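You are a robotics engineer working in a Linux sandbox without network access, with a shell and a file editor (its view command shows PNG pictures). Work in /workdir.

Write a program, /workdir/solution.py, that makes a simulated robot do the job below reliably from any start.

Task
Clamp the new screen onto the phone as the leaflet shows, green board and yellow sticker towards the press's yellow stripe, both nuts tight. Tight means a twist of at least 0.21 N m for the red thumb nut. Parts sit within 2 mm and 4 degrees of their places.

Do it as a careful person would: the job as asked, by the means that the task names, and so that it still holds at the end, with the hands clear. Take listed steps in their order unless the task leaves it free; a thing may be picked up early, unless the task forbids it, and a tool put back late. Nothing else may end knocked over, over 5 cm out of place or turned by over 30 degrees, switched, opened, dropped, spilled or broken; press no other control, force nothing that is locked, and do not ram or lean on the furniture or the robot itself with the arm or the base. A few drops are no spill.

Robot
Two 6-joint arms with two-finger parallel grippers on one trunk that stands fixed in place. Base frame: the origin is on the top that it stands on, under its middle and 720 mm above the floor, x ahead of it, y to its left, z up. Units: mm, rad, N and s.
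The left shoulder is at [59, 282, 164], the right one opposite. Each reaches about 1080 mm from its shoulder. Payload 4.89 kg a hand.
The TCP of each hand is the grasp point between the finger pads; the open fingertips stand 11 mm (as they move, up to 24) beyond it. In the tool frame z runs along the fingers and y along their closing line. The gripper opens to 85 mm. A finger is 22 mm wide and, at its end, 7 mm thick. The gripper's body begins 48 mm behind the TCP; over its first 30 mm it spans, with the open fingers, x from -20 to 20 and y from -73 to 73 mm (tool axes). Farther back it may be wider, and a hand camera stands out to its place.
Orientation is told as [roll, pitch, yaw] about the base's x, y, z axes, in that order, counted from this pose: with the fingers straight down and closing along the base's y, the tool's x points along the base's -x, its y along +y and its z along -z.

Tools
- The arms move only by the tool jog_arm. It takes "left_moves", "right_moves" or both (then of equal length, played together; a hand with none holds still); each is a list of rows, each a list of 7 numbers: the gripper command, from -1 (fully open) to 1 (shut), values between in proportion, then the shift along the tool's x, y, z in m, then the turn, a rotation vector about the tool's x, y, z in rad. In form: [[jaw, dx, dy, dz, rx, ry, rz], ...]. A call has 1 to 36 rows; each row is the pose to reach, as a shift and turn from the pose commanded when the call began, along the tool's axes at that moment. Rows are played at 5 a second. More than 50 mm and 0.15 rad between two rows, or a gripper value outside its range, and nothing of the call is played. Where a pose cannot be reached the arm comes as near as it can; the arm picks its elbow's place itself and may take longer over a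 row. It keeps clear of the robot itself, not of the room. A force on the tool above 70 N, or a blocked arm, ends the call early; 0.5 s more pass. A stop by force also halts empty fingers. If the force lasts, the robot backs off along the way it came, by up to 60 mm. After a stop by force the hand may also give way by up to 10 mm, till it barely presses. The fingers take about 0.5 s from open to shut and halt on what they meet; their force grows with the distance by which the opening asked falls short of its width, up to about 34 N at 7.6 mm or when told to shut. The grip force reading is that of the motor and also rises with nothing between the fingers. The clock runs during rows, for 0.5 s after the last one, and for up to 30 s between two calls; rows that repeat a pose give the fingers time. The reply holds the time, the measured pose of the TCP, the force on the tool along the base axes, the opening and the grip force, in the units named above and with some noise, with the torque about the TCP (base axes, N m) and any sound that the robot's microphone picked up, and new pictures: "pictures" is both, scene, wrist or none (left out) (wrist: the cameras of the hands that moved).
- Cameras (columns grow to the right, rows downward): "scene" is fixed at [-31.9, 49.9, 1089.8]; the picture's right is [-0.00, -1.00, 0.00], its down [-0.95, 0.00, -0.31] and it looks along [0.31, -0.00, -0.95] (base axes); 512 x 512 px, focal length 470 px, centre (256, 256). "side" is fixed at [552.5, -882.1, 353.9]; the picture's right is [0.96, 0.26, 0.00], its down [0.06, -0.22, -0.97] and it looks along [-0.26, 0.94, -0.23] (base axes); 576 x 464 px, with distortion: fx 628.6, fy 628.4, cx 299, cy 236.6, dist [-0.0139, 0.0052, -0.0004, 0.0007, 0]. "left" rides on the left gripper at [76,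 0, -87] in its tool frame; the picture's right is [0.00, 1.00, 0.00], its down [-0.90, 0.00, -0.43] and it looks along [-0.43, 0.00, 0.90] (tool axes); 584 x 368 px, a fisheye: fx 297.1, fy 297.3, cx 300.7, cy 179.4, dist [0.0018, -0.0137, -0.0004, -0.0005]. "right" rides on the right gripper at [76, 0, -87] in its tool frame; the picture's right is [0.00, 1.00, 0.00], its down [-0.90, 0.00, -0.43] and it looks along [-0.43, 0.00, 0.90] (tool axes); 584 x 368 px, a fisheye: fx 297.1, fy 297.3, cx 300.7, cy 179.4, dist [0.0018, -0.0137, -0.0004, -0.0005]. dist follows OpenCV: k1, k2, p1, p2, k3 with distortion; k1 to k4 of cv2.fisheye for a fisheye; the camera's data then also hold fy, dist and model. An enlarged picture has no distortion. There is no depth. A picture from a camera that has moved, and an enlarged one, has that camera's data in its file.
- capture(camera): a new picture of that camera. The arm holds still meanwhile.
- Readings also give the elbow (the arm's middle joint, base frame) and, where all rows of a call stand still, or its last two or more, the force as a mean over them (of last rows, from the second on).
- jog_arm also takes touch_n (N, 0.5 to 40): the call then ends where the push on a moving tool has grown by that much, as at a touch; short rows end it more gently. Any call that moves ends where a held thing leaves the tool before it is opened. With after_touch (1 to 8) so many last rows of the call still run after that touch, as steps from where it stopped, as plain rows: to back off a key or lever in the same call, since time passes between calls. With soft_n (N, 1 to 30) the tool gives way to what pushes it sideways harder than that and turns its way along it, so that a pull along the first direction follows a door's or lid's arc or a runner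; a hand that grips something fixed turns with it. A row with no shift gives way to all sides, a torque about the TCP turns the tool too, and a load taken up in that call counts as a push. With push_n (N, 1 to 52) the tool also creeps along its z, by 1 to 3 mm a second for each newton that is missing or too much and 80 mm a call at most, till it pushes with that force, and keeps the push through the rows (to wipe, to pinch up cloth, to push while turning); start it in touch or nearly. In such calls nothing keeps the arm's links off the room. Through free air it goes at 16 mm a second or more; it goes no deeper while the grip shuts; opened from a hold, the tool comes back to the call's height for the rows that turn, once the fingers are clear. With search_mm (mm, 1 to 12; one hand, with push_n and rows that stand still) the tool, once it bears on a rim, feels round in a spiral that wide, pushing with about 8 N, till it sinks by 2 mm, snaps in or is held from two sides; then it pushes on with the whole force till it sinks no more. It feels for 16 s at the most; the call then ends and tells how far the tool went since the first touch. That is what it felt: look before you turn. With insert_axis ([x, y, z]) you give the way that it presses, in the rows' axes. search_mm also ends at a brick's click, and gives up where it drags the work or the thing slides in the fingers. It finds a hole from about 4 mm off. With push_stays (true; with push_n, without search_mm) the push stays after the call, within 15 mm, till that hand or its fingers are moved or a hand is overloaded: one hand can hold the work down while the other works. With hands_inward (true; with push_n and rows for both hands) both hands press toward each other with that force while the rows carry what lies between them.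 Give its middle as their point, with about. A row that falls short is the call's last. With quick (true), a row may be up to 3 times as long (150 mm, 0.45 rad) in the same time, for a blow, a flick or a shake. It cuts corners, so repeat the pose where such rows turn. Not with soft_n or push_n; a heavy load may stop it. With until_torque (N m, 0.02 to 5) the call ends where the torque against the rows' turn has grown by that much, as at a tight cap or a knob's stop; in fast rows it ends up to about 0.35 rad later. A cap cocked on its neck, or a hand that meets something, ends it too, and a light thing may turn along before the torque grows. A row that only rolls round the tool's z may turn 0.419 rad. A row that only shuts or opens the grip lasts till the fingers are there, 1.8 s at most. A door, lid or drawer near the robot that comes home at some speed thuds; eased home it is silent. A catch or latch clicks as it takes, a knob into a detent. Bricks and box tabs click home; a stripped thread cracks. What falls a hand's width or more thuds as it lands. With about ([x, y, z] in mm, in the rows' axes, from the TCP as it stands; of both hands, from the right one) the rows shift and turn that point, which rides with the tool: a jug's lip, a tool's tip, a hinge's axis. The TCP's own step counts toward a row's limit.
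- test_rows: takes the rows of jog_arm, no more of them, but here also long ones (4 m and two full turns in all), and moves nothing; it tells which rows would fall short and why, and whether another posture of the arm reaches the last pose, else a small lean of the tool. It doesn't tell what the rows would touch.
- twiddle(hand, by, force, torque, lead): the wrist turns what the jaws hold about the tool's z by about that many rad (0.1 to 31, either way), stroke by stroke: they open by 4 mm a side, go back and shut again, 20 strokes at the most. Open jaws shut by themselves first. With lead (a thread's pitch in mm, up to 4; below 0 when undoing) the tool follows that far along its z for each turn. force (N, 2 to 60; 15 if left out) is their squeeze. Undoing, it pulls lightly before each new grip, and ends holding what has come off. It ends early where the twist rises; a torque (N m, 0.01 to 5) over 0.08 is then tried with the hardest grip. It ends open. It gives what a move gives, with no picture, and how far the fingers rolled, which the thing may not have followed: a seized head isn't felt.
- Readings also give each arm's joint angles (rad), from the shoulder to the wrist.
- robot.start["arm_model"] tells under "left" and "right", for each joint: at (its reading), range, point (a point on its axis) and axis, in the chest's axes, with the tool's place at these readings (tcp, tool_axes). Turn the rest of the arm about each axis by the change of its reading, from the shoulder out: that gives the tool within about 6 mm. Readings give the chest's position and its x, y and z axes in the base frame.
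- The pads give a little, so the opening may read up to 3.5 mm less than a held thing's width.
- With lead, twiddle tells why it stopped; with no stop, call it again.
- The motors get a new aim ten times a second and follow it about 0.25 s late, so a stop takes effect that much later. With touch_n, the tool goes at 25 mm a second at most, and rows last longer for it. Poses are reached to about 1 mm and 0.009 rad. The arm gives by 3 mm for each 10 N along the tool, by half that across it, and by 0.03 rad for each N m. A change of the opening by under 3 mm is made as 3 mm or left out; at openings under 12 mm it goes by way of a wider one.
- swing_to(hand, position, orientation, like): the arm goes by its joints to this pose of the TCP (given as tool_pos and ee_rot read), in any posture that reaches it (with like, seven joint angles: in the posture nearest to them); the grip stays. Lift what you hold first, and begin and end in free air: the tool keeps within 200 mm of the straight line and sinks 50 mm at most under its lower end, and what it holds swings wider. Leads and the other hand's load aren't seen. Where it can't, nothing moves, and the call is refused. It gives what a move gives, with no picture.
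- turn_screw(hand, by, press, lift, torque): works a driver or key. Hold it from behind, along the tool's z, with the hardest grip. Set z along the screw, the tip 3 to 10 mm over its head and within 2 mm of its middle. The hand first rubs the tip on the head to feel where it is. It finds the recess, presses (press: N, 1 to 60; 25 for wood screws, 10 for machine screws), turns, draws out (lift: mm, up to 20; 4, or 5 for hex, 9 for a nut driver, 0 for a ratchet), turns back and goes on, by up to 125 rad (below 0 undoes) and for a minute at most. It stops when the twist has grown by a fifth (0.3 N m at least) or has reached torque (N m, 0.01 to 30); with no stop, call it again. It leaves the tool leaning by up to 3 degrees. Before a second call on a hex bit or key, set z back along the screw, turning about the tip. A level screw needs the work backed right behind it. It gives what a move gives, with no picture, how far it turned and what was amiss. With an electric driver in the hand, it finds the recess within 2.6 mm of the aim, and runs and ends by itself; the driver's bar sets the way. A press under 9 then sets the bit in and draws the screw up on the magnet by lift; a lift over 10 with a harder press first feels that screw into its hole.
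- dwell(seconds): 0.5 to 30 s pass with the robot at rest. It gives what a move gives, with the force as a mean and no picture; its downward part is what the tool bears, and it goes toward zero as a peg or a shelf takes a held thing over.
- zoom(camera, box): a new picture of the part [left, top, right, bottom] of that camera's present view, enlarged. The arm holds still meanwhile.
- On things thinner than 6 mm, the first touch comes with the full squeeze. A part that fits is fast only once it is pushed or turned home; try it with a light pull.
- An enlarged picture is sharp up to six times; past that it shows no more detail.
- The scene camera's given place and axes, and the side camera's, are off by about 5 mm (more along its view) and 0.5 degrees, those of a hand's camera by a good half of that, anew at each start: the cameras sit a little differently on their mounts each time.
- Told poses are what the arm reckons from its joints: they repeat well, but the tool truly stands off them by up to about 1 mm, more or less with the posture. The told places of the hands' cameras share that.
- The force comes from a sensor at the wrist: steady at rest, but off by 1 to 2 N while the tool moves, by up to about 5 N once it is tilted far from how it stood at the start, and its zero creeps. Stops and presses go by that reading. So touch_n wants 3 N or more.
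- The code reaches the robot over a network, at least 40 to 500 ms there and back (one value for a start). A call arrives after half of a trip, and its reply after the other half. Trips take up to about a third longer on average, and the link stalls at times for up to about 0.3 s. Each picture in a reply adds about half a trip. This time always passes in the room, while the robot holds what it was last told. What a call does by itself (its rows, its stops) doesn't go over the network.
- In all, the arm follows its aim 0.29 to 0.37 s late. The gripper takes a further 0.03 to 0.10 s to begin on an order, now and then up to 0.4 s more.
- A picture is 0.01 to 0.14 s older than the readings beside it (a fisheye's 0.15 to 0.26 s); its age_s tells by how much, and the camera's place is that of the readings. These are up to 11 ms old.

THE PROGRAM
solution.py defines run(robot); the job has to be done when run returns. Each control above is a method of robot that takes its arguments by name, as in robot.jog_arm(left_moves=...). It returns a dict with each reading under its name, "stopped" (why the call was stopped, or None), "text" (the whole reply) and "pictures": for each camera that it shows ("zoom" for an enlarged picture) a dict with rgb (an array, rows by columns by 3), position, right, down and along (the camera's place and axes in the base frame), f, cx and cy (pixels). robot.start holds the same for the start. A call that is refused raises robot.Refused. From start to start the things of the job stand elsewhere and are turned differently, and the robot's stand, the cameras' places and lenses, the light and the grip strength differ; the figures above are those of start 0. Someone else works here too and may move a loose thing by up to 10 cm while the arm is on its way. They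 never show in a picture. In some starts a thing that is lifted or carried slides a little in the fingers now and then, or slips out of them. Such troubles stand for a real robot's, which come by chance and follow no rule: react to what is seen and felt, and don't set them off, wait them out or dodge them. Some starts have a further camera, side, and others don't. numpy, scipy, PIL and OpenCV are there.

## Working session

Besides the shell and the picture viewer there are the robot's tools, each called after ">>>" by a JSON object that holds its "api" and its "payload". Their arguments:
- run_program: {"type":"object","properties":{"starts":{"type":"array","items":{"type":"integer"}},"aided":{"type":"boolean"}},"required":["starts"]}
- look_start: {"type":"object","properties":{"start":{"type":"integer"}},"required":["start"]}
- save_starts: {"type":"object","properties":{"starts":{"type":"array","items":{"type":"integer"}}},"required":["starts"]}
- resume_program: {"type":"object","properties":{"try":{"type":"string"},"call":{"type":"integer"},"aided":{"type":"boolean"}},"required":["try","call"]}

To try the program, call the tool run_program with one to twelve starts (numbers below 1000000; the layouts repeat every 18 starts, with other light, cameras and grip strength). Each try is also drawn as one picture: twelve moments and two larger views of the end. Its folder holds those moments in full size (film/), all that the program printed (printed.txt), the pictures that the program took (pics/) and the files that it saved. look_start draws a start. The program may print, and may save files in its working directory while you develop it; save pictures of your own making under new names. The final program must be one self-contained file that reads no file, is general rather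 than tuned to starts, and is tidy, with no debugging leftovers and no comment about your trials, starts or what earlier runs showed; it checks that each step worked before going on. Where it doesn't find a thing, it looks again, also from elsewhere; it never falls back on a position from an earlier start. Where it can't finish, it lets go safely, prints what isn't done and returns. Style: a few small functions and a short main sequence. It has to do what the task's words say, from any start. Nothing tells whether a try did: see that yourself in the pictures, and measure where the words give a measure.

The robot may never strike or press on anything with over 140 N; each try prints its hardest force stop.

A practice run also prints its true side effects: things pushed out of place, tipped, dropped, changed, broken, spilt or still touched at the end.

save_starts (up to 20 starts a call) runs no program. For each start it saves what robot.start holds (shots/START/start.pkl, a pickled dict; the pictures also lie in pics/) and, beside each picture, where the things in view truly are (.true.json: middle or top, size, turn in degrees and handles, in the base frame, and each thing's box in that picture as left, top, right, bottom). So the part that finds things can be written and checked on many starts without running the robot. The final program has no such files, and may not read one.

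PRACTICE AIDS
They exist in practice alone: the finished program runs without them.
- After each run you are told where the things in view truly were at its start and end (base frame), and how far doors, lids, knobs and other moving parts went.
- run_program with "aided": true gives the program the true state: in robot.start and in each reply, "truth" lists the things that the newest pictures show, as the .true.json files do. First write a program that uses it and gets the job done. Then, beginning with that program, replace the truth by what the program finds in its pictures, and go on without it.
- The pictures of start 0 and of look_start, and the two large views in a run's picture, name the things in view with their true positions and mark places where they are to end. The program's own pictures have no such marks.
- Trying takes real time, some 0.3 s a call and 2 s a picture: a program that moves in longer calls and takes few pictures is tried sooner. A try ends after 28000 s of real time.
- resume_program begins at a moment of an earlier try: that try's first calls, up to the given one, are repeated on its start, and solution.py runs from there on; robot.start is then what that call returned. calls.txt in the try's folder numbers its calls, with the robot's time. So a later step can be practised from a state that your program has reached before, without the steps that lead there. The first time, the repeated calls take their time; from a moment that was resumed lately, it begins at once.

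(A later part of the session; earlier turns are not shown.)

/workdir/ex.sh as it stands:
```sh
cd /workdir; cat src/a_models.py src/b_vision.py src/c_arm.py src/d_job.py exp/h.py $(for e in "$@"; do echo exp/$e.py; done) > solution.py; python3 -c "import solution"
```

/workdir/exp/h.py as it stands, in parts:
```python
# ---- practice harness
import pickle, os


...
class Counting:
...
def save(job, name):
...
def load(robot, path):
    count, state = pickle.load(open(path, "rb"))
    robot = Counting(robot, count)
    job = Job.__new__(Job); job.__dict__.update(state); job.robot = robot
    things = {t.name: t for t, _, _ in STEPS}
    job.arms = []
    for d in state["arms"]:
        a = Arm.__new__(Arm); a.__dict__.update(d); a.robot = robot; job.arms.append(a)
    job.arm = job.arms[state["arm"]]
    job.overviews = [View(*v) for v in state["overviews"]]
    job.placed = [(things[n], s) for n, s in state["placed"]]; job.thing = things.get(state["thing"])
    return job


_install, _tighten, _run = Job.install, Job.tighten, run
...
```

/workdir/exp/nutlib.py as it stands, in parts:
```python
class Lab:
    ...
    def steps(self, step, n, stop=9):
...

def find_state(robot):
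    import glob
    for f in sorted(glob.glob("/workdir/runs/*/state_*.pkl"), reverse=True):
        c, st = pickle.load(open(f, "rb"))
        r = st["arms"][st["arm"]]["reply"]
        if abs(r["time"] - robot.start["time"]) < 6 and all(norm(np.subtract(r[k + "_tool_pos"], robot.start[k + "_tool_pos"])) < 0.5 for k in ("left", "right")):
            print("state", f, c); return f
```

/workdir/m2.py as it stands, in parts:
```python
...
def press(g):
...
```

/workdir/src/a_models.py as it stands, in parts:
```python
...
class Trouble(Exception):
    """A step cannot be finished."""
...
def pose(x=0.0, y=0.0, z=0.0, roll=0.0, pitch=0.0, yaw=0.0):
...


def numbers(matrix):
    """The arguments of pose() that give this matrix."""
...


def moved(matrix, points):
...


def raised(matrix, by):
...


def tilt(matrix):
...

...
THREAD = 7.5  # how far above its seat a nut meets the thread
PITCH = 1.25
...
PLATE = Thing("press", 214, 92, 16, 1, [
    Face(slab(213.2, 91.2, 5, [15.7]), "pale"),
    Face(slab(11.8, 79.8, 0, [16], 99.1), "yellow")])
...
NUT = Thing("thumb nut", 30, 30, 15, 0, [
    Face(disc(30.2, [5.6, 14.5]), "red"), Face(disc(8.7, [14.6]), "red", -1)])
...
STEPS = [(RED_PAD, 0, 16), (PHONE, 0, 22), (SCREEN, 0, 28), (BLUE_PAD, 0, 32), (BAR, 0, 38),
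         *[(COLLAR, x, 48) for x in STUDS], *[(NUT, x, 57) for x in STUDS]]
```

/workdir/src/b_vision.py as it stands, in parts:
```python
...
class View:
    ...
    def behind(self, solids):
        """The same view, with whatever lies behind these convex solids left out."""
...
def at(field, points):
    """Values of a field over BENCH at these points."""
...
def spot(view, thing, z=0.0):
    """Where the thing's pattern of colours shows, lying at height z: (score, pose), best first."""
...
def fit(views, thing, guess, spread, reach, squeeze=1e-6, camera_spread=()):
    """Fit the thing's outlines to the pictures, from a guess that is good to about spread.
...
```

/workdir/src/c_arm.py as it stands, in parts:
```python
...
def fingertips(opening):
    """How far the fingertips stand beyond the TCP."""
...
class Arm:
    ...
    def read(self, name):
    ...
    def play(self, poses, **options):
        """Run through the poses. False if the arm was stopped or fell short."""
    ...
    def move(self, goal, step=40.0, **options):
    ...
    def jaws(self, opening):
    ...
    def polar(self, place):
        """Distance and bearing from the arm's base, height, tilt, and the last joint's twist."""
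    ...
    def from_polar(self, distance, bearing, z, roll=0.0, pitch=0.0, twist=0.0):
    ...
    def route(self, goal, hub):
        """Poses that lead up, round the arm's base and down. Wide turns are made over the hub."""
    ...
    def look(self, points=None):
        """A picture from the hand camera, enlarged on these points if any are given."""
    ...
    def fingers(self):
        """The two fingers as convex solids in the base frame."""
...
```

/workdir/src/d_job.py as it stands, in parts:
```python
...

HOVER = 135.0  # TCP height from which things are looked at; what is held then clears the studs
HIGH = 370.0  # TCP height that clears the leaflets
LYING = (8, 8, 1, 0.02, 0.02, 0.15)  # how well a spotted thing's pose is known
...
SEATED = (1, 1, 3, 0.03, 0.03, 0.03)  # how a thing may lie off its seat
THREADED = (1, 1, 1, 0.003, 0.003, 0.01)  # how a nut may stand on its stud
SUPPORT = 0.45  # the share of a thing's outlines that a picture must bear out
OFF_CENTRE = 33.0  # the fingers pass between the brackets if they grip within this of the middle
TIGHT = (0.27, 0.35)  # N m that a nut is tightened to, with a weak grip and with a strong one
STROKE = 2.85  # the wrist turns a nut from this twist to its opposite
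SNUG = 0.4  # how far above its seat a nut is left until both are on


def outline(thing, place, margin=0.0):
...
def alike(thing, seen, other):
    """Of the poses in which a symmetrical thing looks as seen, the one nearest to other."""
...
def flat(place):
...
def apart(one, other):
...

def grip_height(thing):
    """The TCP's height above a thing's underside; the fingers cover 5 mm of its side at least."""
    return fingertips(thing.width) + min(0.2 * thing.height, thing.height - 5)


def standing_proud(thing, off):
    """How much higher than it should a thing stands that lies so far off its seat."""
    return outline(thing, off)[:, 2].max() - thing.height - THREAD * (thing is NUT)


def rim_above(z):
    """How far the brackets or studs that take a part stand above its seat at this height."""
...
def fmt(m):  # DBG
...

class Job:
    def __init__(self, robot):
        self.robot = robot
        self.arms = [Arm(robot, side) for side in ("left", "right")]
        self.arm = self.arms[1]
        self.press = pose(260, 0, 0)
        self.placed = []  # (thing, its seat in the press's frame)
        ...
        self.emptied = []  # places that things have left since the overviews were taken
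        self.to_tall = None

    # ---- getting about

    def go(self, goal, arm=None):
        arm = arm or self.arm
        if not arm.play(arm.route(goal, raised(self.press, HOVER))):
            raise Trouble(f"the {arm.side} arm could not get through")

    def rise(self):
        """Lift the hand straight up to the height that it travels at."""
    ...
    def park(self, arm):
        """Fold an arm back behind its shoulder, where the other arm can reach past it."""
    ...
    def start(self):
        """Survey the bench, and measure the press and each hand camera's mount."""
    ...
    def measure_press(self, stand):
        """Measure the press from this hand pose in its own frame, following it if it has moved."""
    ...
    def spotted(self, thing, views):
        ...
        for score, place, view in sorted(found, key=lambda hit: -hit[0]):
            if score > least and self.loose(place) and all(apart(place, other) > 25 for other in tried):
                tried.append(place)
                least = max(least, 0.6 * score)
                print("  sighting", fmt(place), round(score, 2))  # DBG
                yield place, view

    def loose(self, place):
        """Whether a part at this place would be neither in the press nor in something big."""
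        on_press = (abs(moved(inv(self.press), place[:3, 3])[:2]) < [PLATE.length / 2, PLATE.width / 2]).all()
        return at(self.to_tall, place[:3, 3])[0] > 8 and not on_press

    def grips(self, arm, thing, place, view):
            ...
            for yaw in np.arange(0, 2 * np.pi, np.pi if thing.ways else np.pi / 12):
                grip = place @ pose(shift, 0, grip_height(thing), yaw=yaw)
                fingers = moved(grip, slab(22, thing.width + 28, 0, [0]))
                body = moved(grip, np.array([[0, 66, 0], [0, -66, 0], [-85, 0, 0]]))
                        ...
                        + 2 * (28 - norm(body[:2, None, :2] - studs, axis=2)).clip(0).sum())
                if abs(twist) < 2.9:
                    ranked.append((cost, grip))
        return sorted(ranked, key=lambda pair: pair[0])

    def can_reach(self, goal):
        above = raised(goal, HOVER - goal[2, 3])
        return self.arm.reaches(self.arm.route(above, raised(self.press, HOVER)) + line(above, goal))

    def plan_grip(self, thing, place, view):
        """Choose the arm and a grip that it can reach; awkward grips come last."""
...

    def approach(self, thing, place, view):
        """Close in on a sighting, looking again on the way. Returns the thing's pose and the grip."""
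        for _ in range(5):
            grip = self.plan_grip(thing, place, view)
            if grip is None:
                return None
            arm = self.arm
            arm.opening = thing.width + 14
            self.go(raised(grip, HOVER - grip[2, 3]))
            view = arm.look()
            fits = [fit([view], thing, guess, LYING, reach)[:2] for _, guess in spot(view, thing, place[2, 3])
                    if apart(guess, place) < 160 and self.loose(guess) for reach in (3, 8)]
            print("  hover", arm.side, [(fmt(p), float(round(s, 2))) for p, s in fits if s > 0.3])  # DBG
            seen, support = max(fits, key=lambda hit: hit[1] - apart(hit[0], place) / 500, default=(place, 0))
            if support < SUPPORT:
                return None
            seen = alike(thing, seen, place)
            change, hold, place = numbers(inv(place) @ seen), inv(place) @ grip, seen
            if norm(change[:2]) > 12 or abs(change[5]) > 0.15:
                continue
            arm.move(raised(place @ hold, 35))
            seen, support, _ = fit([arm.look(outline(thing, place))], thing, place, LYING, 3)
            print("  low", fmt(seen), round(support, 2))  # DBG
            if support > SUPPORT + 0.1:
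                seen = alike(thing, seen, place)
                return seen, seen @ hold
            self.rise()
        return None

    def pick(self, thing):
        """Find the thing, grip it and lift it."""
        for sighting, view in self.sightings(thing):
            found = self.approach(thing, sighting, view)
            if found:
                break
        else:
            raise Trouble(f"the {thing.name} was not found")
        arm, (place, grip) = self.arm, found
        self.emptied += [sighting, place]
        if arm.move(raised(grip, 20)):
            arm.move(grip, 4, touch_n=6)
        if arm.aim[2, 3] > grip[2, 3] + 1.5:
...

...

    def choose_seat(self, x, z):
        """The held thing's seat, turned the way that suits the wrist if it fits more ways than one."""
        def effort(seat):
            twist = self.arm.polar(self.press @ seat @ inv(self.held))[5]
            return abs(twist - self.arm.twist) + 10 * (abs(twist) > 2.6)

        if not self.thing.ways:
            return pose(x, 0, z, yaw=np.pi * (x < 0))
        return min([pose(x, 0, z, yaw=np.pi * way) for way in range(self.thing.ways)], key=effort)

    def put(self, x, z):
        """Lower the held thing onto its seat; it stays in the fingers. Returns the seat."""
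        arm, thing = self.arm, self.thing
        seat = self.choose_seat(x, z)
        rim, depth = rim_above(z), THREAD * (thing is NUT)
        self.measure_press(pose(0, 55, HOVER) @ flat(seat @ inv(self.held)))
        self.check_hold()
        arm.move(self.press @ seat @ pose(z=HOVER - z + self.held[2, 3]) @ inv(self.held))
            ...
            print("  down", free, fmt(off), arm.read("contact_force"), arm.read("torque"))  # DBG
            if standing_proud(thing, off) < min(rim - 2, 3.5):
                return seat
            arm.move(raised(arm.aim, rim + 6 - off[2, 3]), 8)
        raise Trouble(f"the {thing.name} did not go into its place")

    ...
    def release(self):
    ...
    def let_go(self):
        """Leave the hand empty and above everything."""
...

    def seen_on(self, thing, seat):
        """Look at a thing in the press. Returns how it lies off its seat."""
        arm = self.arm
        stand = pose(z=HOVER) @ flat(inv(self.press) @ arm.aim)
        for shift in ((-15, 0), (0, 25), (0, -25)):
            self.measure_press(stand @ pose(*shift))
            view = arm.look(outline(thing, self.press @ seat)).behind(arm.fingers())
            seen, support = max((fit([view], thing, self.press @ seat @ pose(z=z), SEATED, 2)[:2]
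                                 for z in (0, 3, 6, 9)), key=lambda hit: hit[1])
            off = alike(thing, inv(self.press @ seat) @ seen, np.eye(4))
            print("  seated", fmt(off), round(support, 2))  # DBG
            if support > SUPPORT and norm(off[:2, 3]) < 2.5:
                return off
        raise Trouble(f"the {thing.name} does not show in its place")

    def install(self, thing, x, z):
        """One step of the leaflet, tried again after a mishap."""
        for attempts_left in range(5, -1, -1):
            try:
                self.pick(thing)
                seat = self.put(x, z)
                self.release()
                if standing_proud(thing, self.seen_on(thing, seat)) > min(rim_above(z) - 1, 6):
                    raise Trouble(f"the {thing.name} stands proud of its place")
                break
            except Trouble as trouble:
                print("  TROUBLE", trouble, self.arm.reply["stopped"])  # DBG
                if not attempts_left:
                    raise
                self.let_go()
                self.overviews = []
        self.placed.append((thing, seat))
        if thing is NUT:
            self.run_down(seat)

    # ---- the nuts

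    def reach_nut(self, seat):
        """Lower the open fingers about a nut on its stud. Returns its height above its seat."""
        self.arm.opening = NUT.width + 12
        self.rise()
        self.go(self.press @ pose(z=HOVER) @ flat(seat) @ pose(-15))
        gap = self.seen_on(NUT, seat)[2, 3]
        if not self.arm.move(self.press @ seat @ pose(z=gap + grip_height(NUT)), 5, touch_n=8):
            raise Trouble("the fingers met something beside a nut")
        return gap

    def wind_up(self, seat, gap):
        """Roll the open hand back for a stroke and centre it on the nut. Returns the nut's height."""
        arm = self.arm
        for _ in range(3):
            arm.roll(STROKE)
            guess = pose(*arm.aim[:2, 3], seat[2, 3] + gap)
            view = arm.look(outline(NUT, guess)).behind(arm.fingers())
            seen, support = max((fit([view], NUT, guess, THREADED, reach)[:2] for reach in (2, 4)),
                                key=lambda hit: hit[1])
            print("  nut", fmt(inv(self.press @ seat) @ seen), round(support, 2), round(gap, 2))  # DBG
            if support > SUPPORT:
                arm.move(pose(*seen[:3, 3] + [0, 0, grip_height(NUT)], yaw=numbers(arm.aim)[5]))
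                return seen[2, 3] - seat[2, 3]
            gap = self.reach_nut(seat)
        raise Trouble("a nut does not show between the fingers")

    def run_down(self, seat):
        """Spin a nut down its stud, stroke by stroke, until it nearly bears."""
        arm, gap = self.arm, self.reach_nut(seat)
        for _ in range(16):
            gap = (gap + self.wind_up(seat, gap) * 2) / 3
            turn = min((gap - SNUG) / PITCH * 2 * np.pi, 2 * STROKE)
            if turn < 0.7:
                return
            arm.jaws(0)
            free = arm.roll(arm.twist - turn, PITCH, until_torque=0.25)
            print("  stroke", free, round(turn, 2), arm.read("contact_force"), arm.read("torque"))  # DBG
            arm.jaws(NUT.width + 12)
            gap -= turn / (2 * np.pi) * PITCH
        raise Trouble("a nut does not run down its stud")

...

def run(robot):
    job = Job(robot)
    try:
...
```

```bash
cd /workdir; cp -r src src_old30; python3 - <<'E'
import re
p='src/d_job.py'; s=open(p).read()
def rep(a,b,cnt=1):
    global s
    assert s.count(a)==cnt, (s.count(a), a)
    s=s.replace(a,b)

rep('''TIGHT = (0.27, 0.35)  # N m that a nut is tightened to, with a weak grip and with a strong one
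STROKE = 2.85  # the wrist turns a nut from this twist to its opposite
SNUG = 0.4  # how far above its seat a nut is left until both are on
''','''BESIDE = pose(0, -95, HOVER)  # where, in the press's frame, a carried thing is turned and waits
STEEP = 0.36  # a thing that leans sideways by more leaves no room for a finger at its foot
FLAT = np.pi / 4  # the angle from one flat of a nut to the next
STROKE = 3.5 * FLAT  # the wrist turns a nut from this twist to its opposite
SNUG = 0.3  # how far above its seat a nut is left until both are on
TIGHT = (0.29, 0.35)  # N m that a nut is tightened to, with a weak grip and with a strong one

# How a thing may lie that has fallen onto or against another: height, roll and pitch.
FALLEN = [(0, 0, 0), (12, 0, 0), (32, 0, 0), (48, 0, 0)] + [
    (z, way * roll, way * pitch) for way in (1, -1)
    for z, roll, pitch in ((8, 0.28, 0), (20, 0.75, 0), (38, 0.3, 0), (8, 0, 0.13), (25, 0, 0.4), (52, 0, 0.4))]
''')
rep('''def grip_height(thing):
    """The TCP's height above a thing's underside; the fingers cover 5 mm of its side at least."""
    return fingertips(thing.width) + min(0.2 * thing.height, thing.height - 5)
''','''def grip_height(thing, roll=0.0):
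    """The TCP's height above a thing's underside: the fingers cover 5 mm of its side, if the mat lets them."""
    return fingertips(thing.width) + max(min(0.2 * thing.height, thing.height - 5), 10 * abs(roll) - 1)
''')
rep('''    return outline(thing, off)[:, 2].max() - thing.height - THREAD * (thing is NUT)
''','''    return outline(thing, off)[:, 2].max() - thing.height if thing.ways else off[2, 3] - THREAD * (thing is NUT)
''')
rep('''        self.to_tall = None
''','''        self.to_tall = None
        self.mishaps = 0  # how often the present step has gone wrong
''')
rep('''        arm = arm or self.arm
        if not arm.play(arm.route(goal, raised(self.press, HOVER))):
            raise Trouble(f"the {arm.side} arm could not get through")
''','''        """Travel to a pose; where the arm falls short on the way, it goes round by the press."""
        arm, hub = arm or self.arm, self.press @ BESIDE
        for stops in ([goal], [arm.from_polar(*arm.polar(hub)[:3]), goal]):
            if all(arm.play(arm.route(stop, hub)) for stop in stops):
                return
            if arm.reply["stopped"]:
                break
        raise Trouble(f"the {arm.side} arm could not get through")
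''')
rep('''            if score > least and self.loose(place) and all(apart(place, other) > 25 for other in tried):
                tried.append(place)
                least = max(least, 0.6 * score)
''','''            if score > least and self.loose(thing, place) and all(apart(place, other) > 25 for other in tried):
                tried.append(place)
                least = max(least, (0.3 if self.mishaps else 0.6) * score)
''')
rep('''    def loose(self, place):
        """Whether a part at this place would be neither in the press nor in something big."""
        on_press = (abs(moved(inv(self.press), place[:3, 3])[:2]) < [PLATE.length / 2, PLATE.width / 2]).all()
        return at(self.to_tall, place[:3, 3])[0] > 8 and not on_press
''','''    def loose(self, thing, place):
        """Whether a sighting can be of a loose part, not of a fitted one or of something big."""
        on_press = (abs(moved(inv(self.press), place[:3, 3])[:2]) < [PLATE.length / 2, PLATE.width / 2]).all()
        fitted = any(other is thing and apart(place, self.press @ seat) < 24 for other, seat in self.placed)
        return at(self.to_tall, place[:3, 3])[0] > 8 and not fitted and (self.mishaps or not on_press)

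    def locate(self, view, thing, near):
        """The thing's pose in a picture, about there, or None. After a mishap it need not lie flat."""
        guesses = [near] * (near[2, 3] > 3)
        for z, roll, pitch in FALLEN if self.mishaps else [(near[2, 3], 0, 0)]:
            guesses += [guess @ pose(roll=roll, pitch=pitch) for _, guess in spot(view, thing, z)
                        if apart(guess, near) < 160 and self.loose(thing, guess)]
        fits = [fit([view], thing, guess, LYING, reach)[:2] for guess in guesses for reach in (3, 8)]
        fits = [(support - apart(seen, near) / 500 - tilt(seen) / 5, seen, support) for seen, support in fits  # DBG3
                if support > SUPPORT and self.loose(thing, seen) and outline(thing, seen)[:, 2].min() > -5]
        print("  hover", self.arm.side, [(fmt(p), float(round(s, 2))) for _, p, s in sorted(fits, key=lambda hit: -hit[0])[:3]])  # DBG
        return alike(thing, max(fits, key=lambda hit: hit[0])[1], near) if fits else None
''')
rep('''                grip = place @ pose(shift, 0, grip_height(thing), yaw=yaw)
''','''                grip = place @ pose(shift, 0, grip_height(thing, numbers(place)[3]), yaw=yaw)
''')
rep('''                if abs(twist) < 2.9:
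                    ranked.append((cost, grip))
''','''                if abs(twist) < 2.9:  # chance varies the choice when a step keeps going wrong
                    ranked.append((cost + np.random.uniform(0, 15 * max(self.mishaps - 1, 0)), grip))
''')
rep('''self.arm.route(above, raised(self.press, HOVER))''','''self.arm.route(above, self.press @ BESIDE)''')
a=s.index('    def approach(self'); b=s.index('    def pick(self')
s=s[:a]+'''    def approach(self, thing, place, view):
        """Close in on a sighting, looking again on the way. Returns the thing's pose and the grip."""
        for _ in range(6):
            if thing.ways and abs(numbers(place)[3]) > STEEP:
                place = self.pull_flat(thing, place)
            grip = self.plan_grip(thing, place, view)
            if grip is None:
                return None
            arm = self.arm
            arm.opening = thing.width + 14
            self.go(raised(grip, HOVER - grip[2, 3]))
            view = arm.look()
            seen = self.locate(view, thing, place)
            if seen is None:
                return None
            change, hold, place = numbers(inv(place) @ seen), inv(place) @ grip, seen
            if norm(change[:3]) > 14 or norm(change[3:]) > 0.15:
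                continue
            arm.move(place @ hold @ pose(z=35))
            seen, support, _ = fit([arm.look(outline(thing, place))], thing, place, LYING, 3)
            print("  low", fmt(seen), round(support, 2))  # DBG
            if support > SUPPORT + 0.1:
                seen = alike(thing, seen, place)
                return seen, seen @ hold
            self.rise()
        return None

    def pull_flat(self, thing, place):
        """Draw a steeply leaning thing off its prop by its upper edge. Returns where it should end."""
        arm, side = self.arm, np.sign(numbers(place)[3])
        edge = moved(place, np.array([0, side * thing.width / 2, 0]))
        downhill = pose(*50 * place[:2, 2] / norm(place[:2, 2]))
        hook = pose(*edge, yaw=numbers(place)[5]) @ pose(0, -side * 18, fingertips(44) - 8)
        hook = min(hook, hook @ pose(yaw=np.pi), key=lambda way: abs(arm.polar(way)[5]))
        arm.opening = 44
        self.go(raised(hook, HOVER - hook[2, 3]))
        arm.move(hook, 5, touch_n=4)
        print("  hook", fmt(inv(hook) @ arm.pose), arm.read("contact_force"))  # DBG
        arm.move(downhill @ raised(arm.aim, 2), 4, touch_n=12)
        print("  pulled", fmt(inv(hook) @ arm.pose), arm.read("contact_force"))  # DBG
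        self.rise()
        return downhill @ flat(place)

'''+s[b:]
rep('''        if arm.move(raised(grip, 20)):
''','''        if arm.move(grip @ pose(z=20)):
''')
rep('''        self.measure_press(pose(0, 55, HOVER) @ flat(seat @ inv(self.held)))
''','''        self.measure_press(BESIDE @ flat(seat @ inv(self.held)))
''')
rep('''            if standing_proud(thing, off) < min(rim - 2, 3.5):
                return seat
''','''            if standing_proud(thing, off) < min(rim - 2, 3.5 if thing.ways else 6):
                return
''')
rep('''it stays in the fingers. Returns the seat."""''','''it stays in the fingers."""''')
a=s.index('    def seen_on(self'); b=s.index('    # ---- the nuts')
s=s[:a]+'''    def seen_on(self, thing, seat):
        """Look at a thing in the press. Returns how it lies off its seat, or None if it is not there."""
        arm = self.arm
        guesses = [seat @ pose(z=z) for z in (0, 3, 6, 9)] + [seat @ pose(yaw=np.pi)] * (thing.ways == 1)
        stand = pose(z=HOVER) @ flat(inv(self.press) @ arm.aim)
        for shift in ((-15, 0), (0, 25), (0, -25)):
            self.measure_press(stand @ pose(*shift))
            view = arm.look(outline(thing, self.press @ seat)).behind(arm.fingers())
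            seen, support = max((fit([view], thing, self.press @ guess, SEATED, 2)[:2] for guess in guesses),
                                key=lambda hit: hit[1])
            off = alike(thing, inv(self.press @ seat) @ seen, np.eye(4))
            print("  seated", fmt(off), round(support, 2))  # DBG
            if support > SUPPORT and norm(off[:2, 3]) < 2.5 and abs(numbers(off)[5]) < 0.07:
                return off
        return None

    def in_place(self, thing, seat):
        off = self.seen_on(thing, seat)
        return off is not None and standing_proud(thing, off) < min(rim_above(seat[2, 3]) - 1, 6)

    def fell_in(self, thing, seat):
        """Whether the thing lies in its place although the step went wrong."""
        with suppress(Trouble):
            self.go(self.press @ pose(z=HOVER) @ flat(seat))
            return self.in_place(thing, seat)
        return False

    def install(self, thing, x, z):
        """One step of the leaflet, tried again after a mishap."""
        seat = pose(x, 0, z, yaw=np.pi * (x < 0))
        for self.mishaps in range(TRIES):
            try:
                self.pick(thing)
                self.put(seat)
                self.release()
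                if self.in_place(thing, seat):
                    break
                raise Trouble(f"the {thing.name} does not lie in its place")
            except Trouble as trouble:
                print(f"Mishap: {trouble}.")
                print("  TROUBLE", trouble, self.arm.reply["stopped"])  # DBG
                self.let_go()
                if self.fell_in(thing, seat):
                    break
                self.overviews = []
        else:
            raise Trouble(f"the {thing.name} could not be fitted")
        self.placed.append((thing, seat))
        if thing is NUT:
            self.run_down(seat)

'''+s[b:]
rep('''    def choose_seat(self, x, z):
        """The held thing's seat, turned the way that suits the wrist if it fits more ways than one."""
        def effort(seat):
            twist = self.arm.polar(self.press @ seat @ inv(self.held))[5]
            return abs(twist - self.arm.twist) + 10 * (abs(twist) > 2.6)

        if not self.thing.ways:
            return pose(x, 0, z, yaw=np.pi * (x < 0))
        return min([pose(x, 0, z, yaw=np.pi * way) for way in range(self.thing.ways)], key=effort)

    def put(self, x, z):''','''    def easier_way(self, seat):
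        """The held thing's seat, turned the way that suits the wrist if it fits both ways round."""
        def effort(way):
            twist = self.arm.polar(self.press @ way @ inv(self.held))[5]
            return abs(twist - self.arm.twist) + 10 * (abs(twist) > 2.6)

        return min(seat, seat @ pose(yaw=np.pi), key=effort) if self.thing.ways == 2 else seat

    def put(self, seat):''')
rep('''        seat = self.choose_seat(x, z)
''','''        seat, z = self.easier_way(seat), seat[2, 3]
''')
rep('''HOVER = 135.0''','''TRIES = 8  # how often a step is tried
HOVER = 135.0''')
a=s.index('    def reach_nut(self'); b=s.index('def run(robot)')
s=s[:a]+'''    def reach_nut(self, seat):
        """Lower the open fingers about a nut on its stud. Returns its height above its seat."""
        self.arm.opening = NUT.width + 12
        self.rise()
        self.go(self.press @ pose(z=HOVER) @ flat(seat) @ pose(-15))
        for _ in range(3):
            off = self.seen_on(NUT, seat)
            if off is not None and self.arm.move(self.press @ seat @ pose(z=off[2, 3] + grip_height(NUT)), 5, touch_n=8):
                return off[2, 3]
            self.rise()
        raise Trouble("the fingers did not get about a nut")

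    def wind_up(self, seat, gap):
        """Roll the open hand back for a stroke and centre it on the nut. Returns the nut's height."""
        arm = self.arm
        for _ in range(3):
            arm.roll(STROKE)
            guess = pose(*arm.aim[:2, 3], seat[2, 3] + gap)
            view = arm.look(outline(NUT, guess)).behind(arm.fingers())
            seen, support = max((fit([view], NUT, guess, THREADED, reach)[:2] for reach in (2, 4)),
                                key=lambda hit: hit[1])
            print("  nut", fmt(inv(self.press @ seat) @ seen), round(support, 2), round(gap, 2))  # DBG
            if support > SUPPORT:
                arm.move(pose(*seen[:3, 3] + [0, 0, grip_height(NUT)], yaw=numbers(arm.aim)[5]))
                return seen[2, 3] - seat[2, 3]
            gap = self.reach_nut(seat)
        raise Trouble("a nut does not show between the fingers")

    def run_down(self, seat):
        """Spin a nut down its stud until it nearly bears. Counting its flats is finer than looking."""
        arm, gap = self.arm, THREAD
        self.reach_nut(seat)
        for _ in range(16):
            seen = self.wind_up(seat, gap)
            gap = np.clip(gap, seen - 1, seen + 1)
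            turn = min(round((gap - SNUG) / PITCH * 8) * FLAT, 2 * STROKE)
            if turn <= 0:
                return
            arm.jaws(0)
            free = arm.roll(STROKE - turn, PITCH, until_torque=0.25)
            print("  stroke", free, round(turn, 2), arm.read("contact_force"), arm.read("torque"), TRUTH(arm.reply))  # DBG
            gap -= (STROKE - arm.twist) / (2 * np.pi) * PITCH
            arm.jaws(NUT.width + 12)
        raise Trouble("a nut does not run down its stud")

    def turn_nut(self, seat):
        """Turn a nut by up to a quarter turn, in small steps. True if it is down and resists as tight."""
        arm = self.arm
        gap = self.wind_up(seat, self.reach_nut(seat))
        zero = self.robot.dwell(seconds=0.5)[f"{arm.side}_torque"][2]
        arm.jaws(0)
        arm.move(raised(arm.aim, -1.5))  # a light push keeps the nut from lifting the press
        felt, tight = 0.0, np.clip(0.014 * arm.read("grip_force"), *TIGHT)
        log, before = [], TRUTH(arm.reply)  # DBG
        while felt < tight and arm.twist > STROKE - 2 * FLAT:
            arm.roll(arm.twist - (0.04 if felt > 0.1 else 0.08), PITCH)
            felt = arm.read("torque")[2] - zero
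            log.append(f"{felt * 100:.0f}/{arm.read('contact_force')[2]:.0f}" + "~" * int(norm(arm.read('contact_force')[:2]) > 2))  # DBG
        arm.jaws(NUT.width + 12)
        print("  turn", seat[0, 3], round(tight, 2), round(STROKE - arm.twist, 2), round(gap, 2), before, TRUTH(arm.reply), " ".join(log))  # DBG
        return felt >= tight and gap < 1.5

    def tighten(self):
        """Bring the nuts up by turns, so that the bar stays level, until neither gives any more."""
        firm = 0
        for _, seat in self.placed[:-3:-1] * 12:
            firm = firm + 1 if self.turn_nut(seat) else 0
            if firm == 4:
                return
        raise Trouble("the nuts did not get tight")


'''+s[b:]
rep('''class Job:''','''def TRUTH(reply):  # DBG
    t = reply.get("truth") or []  # DBG
    TRUTH.p = ([e["yaw"] for e in t if e["name"] == "screen press"] or [getattr(TRUTH, "p", 0)])[0]  # DBG
    return [int((e["yaw"] - TRUTH.p) % 360) for e in sorted(t, key=lambda e: e["centre"][1]) if "red thumb" in e["name"] and e["centre"][2] > 50]  # DBG


class Job:''')
s=s.replace("  # DBG3","")
open(p,'w').write(s)

p='exp/h.py'; s=open(p).read()
rep('''import pickle, os
''','''import pickle, os, builtins


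def print(*a, **k):
    with open("log.txt", "a") as f:
        builtins.print(*a, file=f)
    if str(a[0]).startswith(("Done", "Stopped", "Mishap", "!")):
        builtins.print(*a)
''')
rep('''job.__dict__.update(state); job.robot = robot''','''job.mishaps = 0; job.__dict__.update(state); job.robot = robot''')
rep('''def run(robot):
    _run(Counting(robot))''','''def find_state(robot):
    import glob
    for f in sorted(glob.glob("/workdir/runs/*/state_*.pkl"), reverse=True):
        c, st = pickle.load(open(f, "rb"))
        r = st["arms"][st["arm"]]["reply"]
        if abs(r["time"] - robot.start["time"]) < 6 and all(norm(np.subtract(r[k + "_tool_pos"], robot.start[k + "_tool_pos"])) < 0.5 for k in ("left", "right")):
            print("state", f, c); return f


def carry_on(job, upto=10):
    try:
        for thing, x, z in STEPS[len(job.placed):upto]:
            print("=====", thing.name, job.arm.reply["time"])
            job.install(thing, x, z)
        if upto > 9:
            job.tighten()
        print("Done")
    except Trouble as t:
        print("Stopped", t)


def run(robot):
    if robot.start["time"] > 1:
        job = load(robot, find_state(robot))
        carry_on(job, globals().get("UPTO", 10))
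        job.let_go(); job.park(job.arm)
    else:
        _run(Counting(robot))''')
open(p,'w').write(s)
E
cat > rs.py <<'E'
import sys,glob,re
for d in sorted(glob.glob(f'/workdir/runs/{sys.argv[1]}*')):
    t=open(d+'/log.txt').read().split('\n')
    print('##',d.split('/')[-1])
    step=''; n=0; turns=[]
    for l in t:
        if l.startswith('====='): step=l[6:]; n=0
        if l.startswith('  down'):
            n+=1
            if n>1: print('  [%s] again'%step,l[:70])
        if l.startswith('  turn'):
            w=l.split(); steps=[x for x in w if '/' in x]
            turns.append(f"{'+' if w[1][0]!='-' else '-'}{w[3]}:{'|'.join(x.split('/')[0] for x in steps[-2:])}"+('~%d'%sum('~' in x for x in steps) if sum('~' in x for x in steps)>2 else '')); last=w[2]+' gap '+w[4]
        elif re.match(r'  (TROUBLE|STOP|laid|hook|pulled)|Stopped|Done|Traceback|\w*Error|RAMP|->',l) or ('  KEY' in l and 'as was asked' not in l and 'dwell' not in l and 'left the tool' not in l) or '  stroke False' in l or (l.startswith('  plan') and int(l.split()[2])>=30): print(('[%s]'%step if l.startswith('  ') else '')+l[:260 if l.startswith('RAMP') else 130])
    if turns: print('  turns',' '.join(turns),'target',last)
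E
cat > exp/e17.py <<'E'

class _R: pass
def ramp(job, seat, step=-0.03, n=14):
    arm = job.arm
    job.wind_up(seat, job.reach_nut(seat)); arm.roll(STROKE - 2 * FLAT)
    k = int(seat[0, 3] > 0); y0 = TRUTH(arm.reply)[k]; z0 = job.robot.dwell(seconds=0.5)[f"{arm.side}_torque"][2]
    arm.jaws(0); arm.move(raised(arm.aim, -1.5)); out = []
    for _ in range(40):
        arm.roll(arm.twist - step); y = TRUTH(arm.reply)[k]
        out.append(f"{(arm.read('torque')[2] - z0) * 100:.0f}/{y}")
        if abs((y - y0 + 180) % 360 - 180) > 3: break
    arm.jaws(42)
    print("RAMP", seat[0, 3], y0, " ".join(out[-8:]))

def tighten(job):
    save(job, 9)
    _tighten(job)
    for _, seat in job.placed[:-3:-1]: ramp(job, seat)
Job.tighten = tighten
E
bash ex.sh e17
```

```text
(no output)
```

>>> {"api": "resume_program", "payload": {"try": "028_start3", "call": 233, "aided": true}}

```text
start 3: the program crashed; ended at 489 s after 4 calls; force stops 0; side effects: none; picture: runs/031_start3/film.png
truly, at the start (base frame, mm): red press pad middle [274.0, 212.0, 3.0], turned 95.0 degrees; white phone body middle [435.0, 291.0, 4.0], turned 143.0 degrees; new phone screen middle [466.0, -11.0, 10.0], turned -93.0 degrees; blue press pad middle [283.0, -194.0, 3.0], turned -83.0 degrees; gold pressure bar middle [368.0, -21.0, 5.0], turned -93.0 degrees; white collar middle [492.0, -148.0, 5.0], turned -131.0 degrees; white collar middle [410.0, -265.0, 5.0], turned 163.0 degrees; red thumb nut middle [412.0, -194.0, 8.0], turned -14.0 degrees; red thumb nut middle [35.0, -89.0, 8.0], turned 58.0 degrees; screen press leaflet middle [623.0, 48.0, 133.0], turned -89.0 degrees; small white monitor middle [505.0, -435.0, 43.0], turned -90.0 degrees; monitor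 rest middle [505.0, -435.0, 9.0], turned -90.0 degrees; screen rest middle [466.0, -11.0, 4.0], turned -93.0 degrees; black thumb nut middle [423.0, -330.0, 8.0], turned -90.0 degrees; short orange spacer middle [430.0, -407.0, 10.0], turned -90.0 degrees; long black spacer middle [430.0, -475.0, 28.0], turned -90.0 degrees
truly, at the end (base frame, mm): red press pad middle [272.0, 10.0, 19.0], turned 90.0 degrees; white phone body middle [272.0, 10.0, 26.0], turned -90.0 degrees; new phone screen middle [272.0, 10.0, 30.0], turned -90.0 degrees; blue press pad middle [272.0, 10.0, 35.0], turned -90.0 degrees; gold pressure bar middle [272.0, 10.0, 43.0], turned -90.0 degrees; white collar middle [272.0, 95.0, 53.0], turned -70.0 degrees; white collar middle [272.0, -76.0, 53.0], turned 42.0 degrees; red thumb nut middle [412.0, -194.0, 8.0], turned -14.0 degrees; red thumb nut middle [35.0, -89.0, 8.0], turned 58.0 degrees; screen press middle [272.0, 10.0, 37.0], turned -90.0 degrees; gold board clamp middle [250.0, -330.0, 4.0], turned -90.0 degrees; gold board clamp middle [305.0, -330.0, 4.0], turned -90.0 degrees; black thumb nut middle [365.0, -330.0, 8.0], turned -90.0 degrees; teal board cradle middle [265.0, -450.0, 4.0], turned -90.0 degrees
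Traceback (most recent call last):
  File "solution.py", line 1134, in run
    carry_on(job, globals().get("UPTO", 10))
    ~~~~~~~~^^^^^^^^^^^^^^^^^^^^^^^^^^^^^^^^
  File "solution.py", line 1123, in carry_on
    job.install(thing, x, z)
    ~~~~~~~~~~~^^^^^^^^^^^^^
  File "solution.py", line 1099, in install
    return _install(self, *a, **k)
  File "solution.py", line 925, in install
    self.pick(thing)
    ~~~~~~~~~^^^^^^^
  File "solution.py", line 768, in pick
    found = self.approach(thing, sighting, view)
  File "solution.py", line 734, in approach
    seen = self.locate(view, thing, place)
  File "solution.py", line 670, in locate
    guesses = [near] * (near[2, 3] > 3)
              ~~~~~~~^~~~~~~~~~~~~~~~~~
TypeError: can't multiply sequence by non-int of type 'numpy.bool'
```

```bash
cd /workdir; sed -i 's/guesses = \[near\] \* (near\[2, 3\] > 3)/guesses = [near] if near[2, 3] > 3 else []/' src/d_job.py; bash ex.sh e17
```

```text
(no output)
```

>>> {"api": "resume_program", "payload": {"try": "028_start3", "call": 233, "aided": true}}

```text
start 3: the program ran to its end; ended at 1074 s after 381 calls; force stops 0; side effects: none; picture: runs/032_start3/film.png
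truly, at the start (base frame, mm): red press pad middle [274.0, 212.0, 3.0], turned 95.0 degrees; white phone body middle [435.0, 291.0, 4.0], turned 143.0 degrees; new phone screen middle [466.0, -11.0, 10.0], turned -93.0 degrees; blue press pad middle [283.0, -194.0, 3.0], turned -83.0 degrees; gold pressure bar middle [368.0, -21.0, 5.0], turned -93.0 degrees; white collar middle [492.0, -148.0, 5.0], turned -131.0 degrees; white collar middle [410.0, -265.0, 5.0], turned 163.0 degrees; red thumb nut middle [412.0, -194.0, 8.0], turned -14.0 degrees; red thumb nut middle [35.0, -89.0, 8.0], turned 58.0 degrees; screen press leaflet middle [623.0, 48.0, 133.0], turned -89.0 degrees; small white monitor middle [505.0, -435.0, 43.0], turned -90.0 degrees; monitor rest middle [505.0, -435.0, 9.0], turned -90.0 degrees; screen rest middle [466.0, -11.0, 4.0], turned -93.0 degrees; black thumb nut middle [423.0, -330.0, 8.0], turned -90.0 degrees; short orange spacer middle [430.0, -407.0, 10.0], turned -90.0 degrees; long black spacer middle [430.0, -475.0, 28.0], turned -90.0 degrees
truly, at the end (base frame, mm): red press pad middle [271.0, 10.0, 19.0], turned 90.0 degrees; white phone body middle [271.0, 10.0, 26.0], turned -90.0 degrees; blue press pad middle [271.0, 10.0, 35.0], turned -90.0 degrees; gold pressure bar middle [271.0, 10.0, 43.0], turned -90.0 degrees; white collar middle [272.0, 95.0, 52.0], turned -71.0 degrees; white collar middle [271.0, -76.0, 52.0], turned 41.0 degrees; red thumb nut middle [271.0, -76.0, 64.0], turned 47.0 degrees; red thumb nut middle [271.0, 96.0, 64.0], turned -10.0 degrees
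Done
```

```bash
cd /workdir; grep -E "nut \[|stroke|turn|RAMP|TROUBLE|down|press \[" runs/032_start3/log.txt | cut -c1-230
```

```text
  press [0.20 1.21 -0.25 | -0.01 0.01 0.12] 0.91
  down False [-0.23 0.13 7.30 | 0.02 -0.69 -0.15] [0.2 0.4 0.7] [-0.05  0.03  0.  ]
  press [-0.76 -0.29 0.16 | -0.00 0.00 0.05] 0.93
  press [0.38 -0.12 0.30 | -0.02 -0.01 0.02] 0.94
  nut [-0.16 -0.00 7.56 | -0.01 0.01 -89.89] 0.81 7.5
  stroke True 5.5 [0.4 0.2 0.7] [-0.03  0.06  0.03] [145]
  nut [-0.13 -0.09 6.41 | -0.00 0.01 -89.88] 0.78 6.41
  stroke True 5.5 [-0.3  3.1 -0.3] [-0.03 -0.05  0.03] [189]
  nut [-0.28 -0.17 5.36 | -0.00 0.01 -89.88] 0.84 5.31
  stroke True 5.5 [-0.2  0.6  0.3] [-0.08  0.02  0.  ] [234]
  nut [-0.58 -0.16 4.65 | -0.00 -0.00 -89.87] 0.77 4.22
  stroke True 5.5 [-0.2  0.5  0.4] [-0.05  0.03  0.02] [279]
  nut [-0.29 0.16 3.15 | -0.01 0.02 -89.87] 0.81 3.12
  stroke True 5.5 [-0.1  3.8  0.4] [-0.1  -0.01  0.03] [323]
  nut [-0.21 -0.14 1.93 | -0.00 0.01 -89.88] 0.82 2.03
  stroke True 5.5 [-3.2 -0.6  0.9] [-0.03  0.06  0.03] [8]
  nut [-0.23 0.10 1.07 | -0.01 0.01 -89.88] 0.78 0.94
  stroke True 3.14 [0.4 0.1 0.3] [-0.02  0.04  0.02] [189]
  nut [-0.09 0.24 0.48 | -0.00 0.01 -89.88] 0.74 0.31
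  press [0.59 -0.22 0.03 | -0.00 0.01 0.26] 0.95
  down False [1.58 -0.31 6.66 | -0.11 -1.16 0.25] [-0.1 -0.4  0.2] [-0.05  0.05  0.01]
  press [-0.52 -0.20 -0.01 | -0.02 -0.05 -0.33] 0.91
  press [-0.18 0.27 0.02 | -0.02 -0.04 0.09] 0.92
  nut [-0.06 0.47 7.60 | 0.01 0.01 90.07] 0.95 7.5
  stroke True 5.5 [-3.8 -1.   1.1] [-0.04 -0.03  0.02] [224, 189]
  nut [0.01 0.34 6.89 | 0.01 0.01 90.09] 0.94 6.41
  stroke True 5.5 [-3.4 -0.6  1.3] [-0.04  0.19  0.02] [265, 189]
  nut [0.09 0.32 5.70 | 0.00 0.00 90.08] 0.94 5.31
  stroke True 5.5 [-0.4  2.6  0.5] [ 0.2   0.   -0.02] [309, 189]
  nut [0.22 0.11 4.51 | 0.01 -0.01 90.09] 0.84 4.22
  stroke True 5.5 [0.  3.6 0.3] [ 0.11 -0.03  0.02] [354, 189]
  nut [0.15 0.31 3.58 | -0.00 0.01 90.08] 0.86 3.12
  stroke True 5.5 [-2.8  0.4  0.7] [0.08 0.01 0.01] [39, 188]
  nut [0.18 0.31 2.58 | 0.00 0.01 90.07] 0.89 2.03
  stroke True 5.5 [0.2 2.8 0.2] [0.23 0.14 0.02] [83, 188]
  nut [0.12 0.19 1.59 | 0.00 0.01 90.08] 0.79 0.93
  stroke True 3.14 [-3.4  0.8  0.8] [-0.18 -0.07  0.03] [263, 188]
  nut [0.16 -0.02 0.63 | -0.00 -0.01 90.08] 0.77 0.31
  press [-0.11 0.33 0.03 | -0.01 -0.05 -0.24] 0.93
  nut [-0.01 0.41 0.80 | 0.00 -0.00 90.32] 0.72 0.74
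  turn -86.0 0.32 1.6 0.8 [263, 188] [172, 188] 3/6 3/6 3/6 3/6 3/6 2/6 3/6 3/6 3/6 3/6 2/6 4/6 3/6~ 3/6 3/6 2/6 4/6 4/6 3/6 4/6
  press [-0.06 0.58 0.14 | -0.02 0.00 0.06] 0.94
  nut [-0.04 -0.31 0.56 | -0.00 0.00 -89.73] 0.74 1.09
  turn 86.0 0.32 1.6 0.56 [172, 188] [172, 97] 3/6 2/5 3/5 2/5 2/5 3/5 2/5 2/6 2/5 2/5~ 3/6 3/5 3/5 2/5 5/5 5/5 7/6 7/5 7/6 10/6~
  press [0.20 -0.62 -0.04 | -0.01 -0.05 -0.06] 0.92
  nut [0.27 0.44 0.21 | 0.01 0.00 90.33] 0.72 0.19
  turn -86.0 0.31 0.68 0.21 [172, 97] [136, 97] 13/4 12/4 13/4 11/5 5/4 22/3 19/4 11/4 18/4 22/4 25/4 31/5 27/4 30/4 33/3
  press [0.04 0.54 0.25 | -0.02 -0.01 -0.02] 0.94
  nut [-0.26 -0.12 0.11 | 0.00 0.01 -89.64] 0.67 0.52
  turn 86.0 0.32 0.39 0.11 [136, 97] [136, 77] 20/6 16/6 16/4 17/6 25/5 22/7 25/6 26/6 34/6
  press [0.04 -0.58 -0.08 | -0.02 -0.05 -0.09] 0.92
  nut [0.53 0.34 0.49 | 0.01 0.00 90.44] 0.71 0.16
  turn -86.0 0.32 0.75 0.49 [136, 77] [132, 77] 26/3 30/3 26/3 27/4 26/4 16/4 13/4 16/3 10/1 11/0 3/0 1/0 14/0 30/2 45/2
  press [-0.34 0.67 0.10 | -0.02 0.01 0.13] 0.95
  nut [0.20 -0.29 -0.04 | -0.01 0.00 -89.69] 0.68 0.43
  turn 86.0 0.32 0.43 -0.04 [132, 77] [132, 75] 14/2 13/3 10/3 5/3 -3/3 31/4 34/5
  press [0.23 -0.58 0.10 | -0.01 -0.04 -0.11] 0.91
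  nut [-0.13 0.21 0.39 | 0.00 -0.00 90.42] 0.73 0.6
RAMP -86.0 132 5/132 -21/132 -27/133 -30/134 -24/135 -35/137
  press [-0.26 0.91 0.07 | -0.02 -0.00 -0.01] 0.95
  nut [0.03 -0.30 -0.22 | -0.01 0.01 -89.57] 0.68 0.08
RAMP 86.0 75 -3/76 -1/76 12/76 -11/76 -23/76 -29/77 -23/78 -26/80
```

```bash
cd /workdir; cat > exp/drop.py <<'E'

def true_of(job, key):
    r = job.robot.capture(camera=job.arm.side)
    t = [e for e in r.get("truth") or [] if key in e["name"]]
    return [(e["centre"], e["yaw"], e["tilt"]) for e in t]

def drops(job, key, places):
    thing, x, z = STEPS[len(job.placed)]
    seat = pose(x, 0, z, yaw=np.pi * (x < 0))
    job.pick(thing)
    for px, py, yaw, *rest in places:
        goal = job.press @ pose(px, py, HOVER, yaw=yaw)
        goal = min(goal, goal @ pose(yaw=np.pi), key=lambda g: abs(job.arm.polar(g)[5]))
        job.go(goal)
        if rest: job.arm.move(goal @ pose(pitch=rest[0]))
        job.arm.jaws(85); job.thing = job.held = None
        job.arm.move(goal)
        job.robot.dwell(seconds=1)
        t0 = job.arm.reply["time"]
        print("! DROP", (px, py, yaw, *rest), true_of(job, key))
        if job.fell_in(thing, seat):
            print("! fell in")
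        for job.mishaps in range(1, 5):
            job.overviews = []
            try:
                job.pick(thing)
                print("! picked", job.mishaps, fmt(job.held), round(job.arm.reply["time"] - t0))
                break
            except Trouble as t:
                print("! trouble", t, true_of(job, key))
                job.let_go()
        else:
            return
    job.let_go()
E
cat > exp/e18.py <<'E'

def run(robot):
    job = load(robot, find_state(robot))
    drops(job, "blue", [(0, -55, 0), (0, -40, 0.3), (0, 0, 1.2), (60, 0, 0), (0, -90, 0)])
E
bash ex.sh drop e18; grep saved runs/028_start11/printed.txt runs/028_start8/printed.txt | tr '\n' ' '
```

```text
runs/028_start11/printed.txt:saved 0 at call 39 runs/028_start11/printed.txt:saved 1 at call 64 runs/028_start11/printed.txt:saved 2 at call 95 runs/028_start11/printed.txt:saved 3 at call 120 runs/028_start11/printed.txt:saved 4 at call 151 runs/028_start11/printed.txt:saved 5 at call 177 runs/028_start11/printed.txt:saved 6 at call 224 runs/028_start11/printed.txt:saved 7 at call 250 runs/028_start11/printed.txt:saved 8 at call 327 runs/028_start11/printed.txt:saved 9 at call 403 runs/028_start8/printed.txt:saved 0 at call 40 runs/028_start8/printed.txt:saved 1 at call 66 runs/028_start8/printed.txt:saved 2 at call 92 runs/028_start8/printed.txt:saved 3 at call 117 runs/028_start8/printed.txt:saved 4 at call 142 runs/028_start8/printed.txt:saved 5 at call 168 runs/028_start8/printed.txt:saved 6 at call 194 runs/028_start8/printed.txt:saved 7 at call 220 runs/028_start8/printed.txt:saved 8 at call 297 runs/028_start8/printed.txt:saved 9 at call 384 
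```

>>> {"api": "resume_program", "payload": {"try": "028_start8", "call": 117, "aided": true}}

```text
start 8: the program ran to its end; ended at 652 s after 104 calls; force stops 0; side effects: none; picture: runs/033_start8/film.png
truly, at the start (base frame, mm): red press pad middle [89.0, 177.0, 3.0], turned 127.0 degrees; white phone body middle [274.0, 265.0, 4.0], turned 93.0 degrees; new phone screen middle [452.0, 97.0, 10.0], turned -92.0 degrees; blue press pad middle [271.0, -158.0, 3.0], turned -82.0 degrees; gold pressure bar middle [375.0, 59.0, 5.0], turned -93.0 degrees; white collar middle [173.0, -140.0, 5.0], turned -40.0 degrees; white collar middle [91.0, 39.0, 5.0], turned -71.0 degrees; red thumb nut middle [487.0, -245.0, 8.0], turned 162.0 degrees; red thumb nut middle [347.0, -158.0, 8.0], turned 32.0 degrees; screen press leaflet middle [605.0, 55.0, 133.0], turned -89.0 degrees; black thumb nut middle [423.0, -280.0, 8.0], turned -90.0 degrees; small white monitor middle [505.0, -385.0, 43.0], turned -90.0 degrees; black thumb nut middle [365.0, -280.0, 8.0], turned -90.0 degrees; short orange spacer middle [430.0, -357.0, 10.0], turned -90.0 degrees
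truly, at the end (base frame, mm): red press pad middle [272.0, 60.0, 19.0], turned 90.0 degrees; white phone body middle [272.0, 60.0, 26.0], turned -90.0 degrees; new phone screen middle [272.0, 60.0, 30.0], turned -90.0 degrees; blue press pad middle [341.0, 60.0, 16.0], turned 90.0 degrees; gold pressure bar middle [375.0, 59.0, 5.0], turned -93.0 degrees; white collar middle [173.0, -140.0, 5.0], turned -40.0 degrees; white collar middle [91.0, 39.0, 5.0], turned -71.0 degrees; red thumb nut middle [487.0, -245.0, 8.0], turned 162.0 degrees; red thumb nut middle [347.0, -158.0, 8.0], turned 32.0 degrees; screen press middle [272.0, 60.0, 37.0], turned -90.0 degrees; screen rest middle [453.0, 97.0, 4.0], turned -92.0 degrees; screen press leaflet middle [605.0, 55.0, 133.0], turned -89.0 degrees; black thumb nut middle [365.0, -280.0, 8.0], turned -90.0 degrees; gold board clamp middle [305.0, -279.0, 4.0], turned -90.0 degrees; black thumb nut middle [423.0, -280.0, 8.0], turned -90.0 degrees; gold board clamp middle [250.0, -279.0, 4.0], turned -90.0 degrees
! DROP (0, -55, 0) [([329.0, 60.0, 27.0], 90.0, 29)]
! trouble the fingers met something beside the blue pad [([336.0, 60.0, 17.0], 90.0, 7)]
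! trouble the fingers met something beside the blue pad [([337.0, 60.0, 17.0], 90.0, 7)]
! trouble the fingers met something beside the blue pad [([339.0, 60.0, 16.0], 90.0, 7)]
! trouble the fingers met something beside the blue pad [([340.0, 60.0, 16.0], 90.0, 7)]
```

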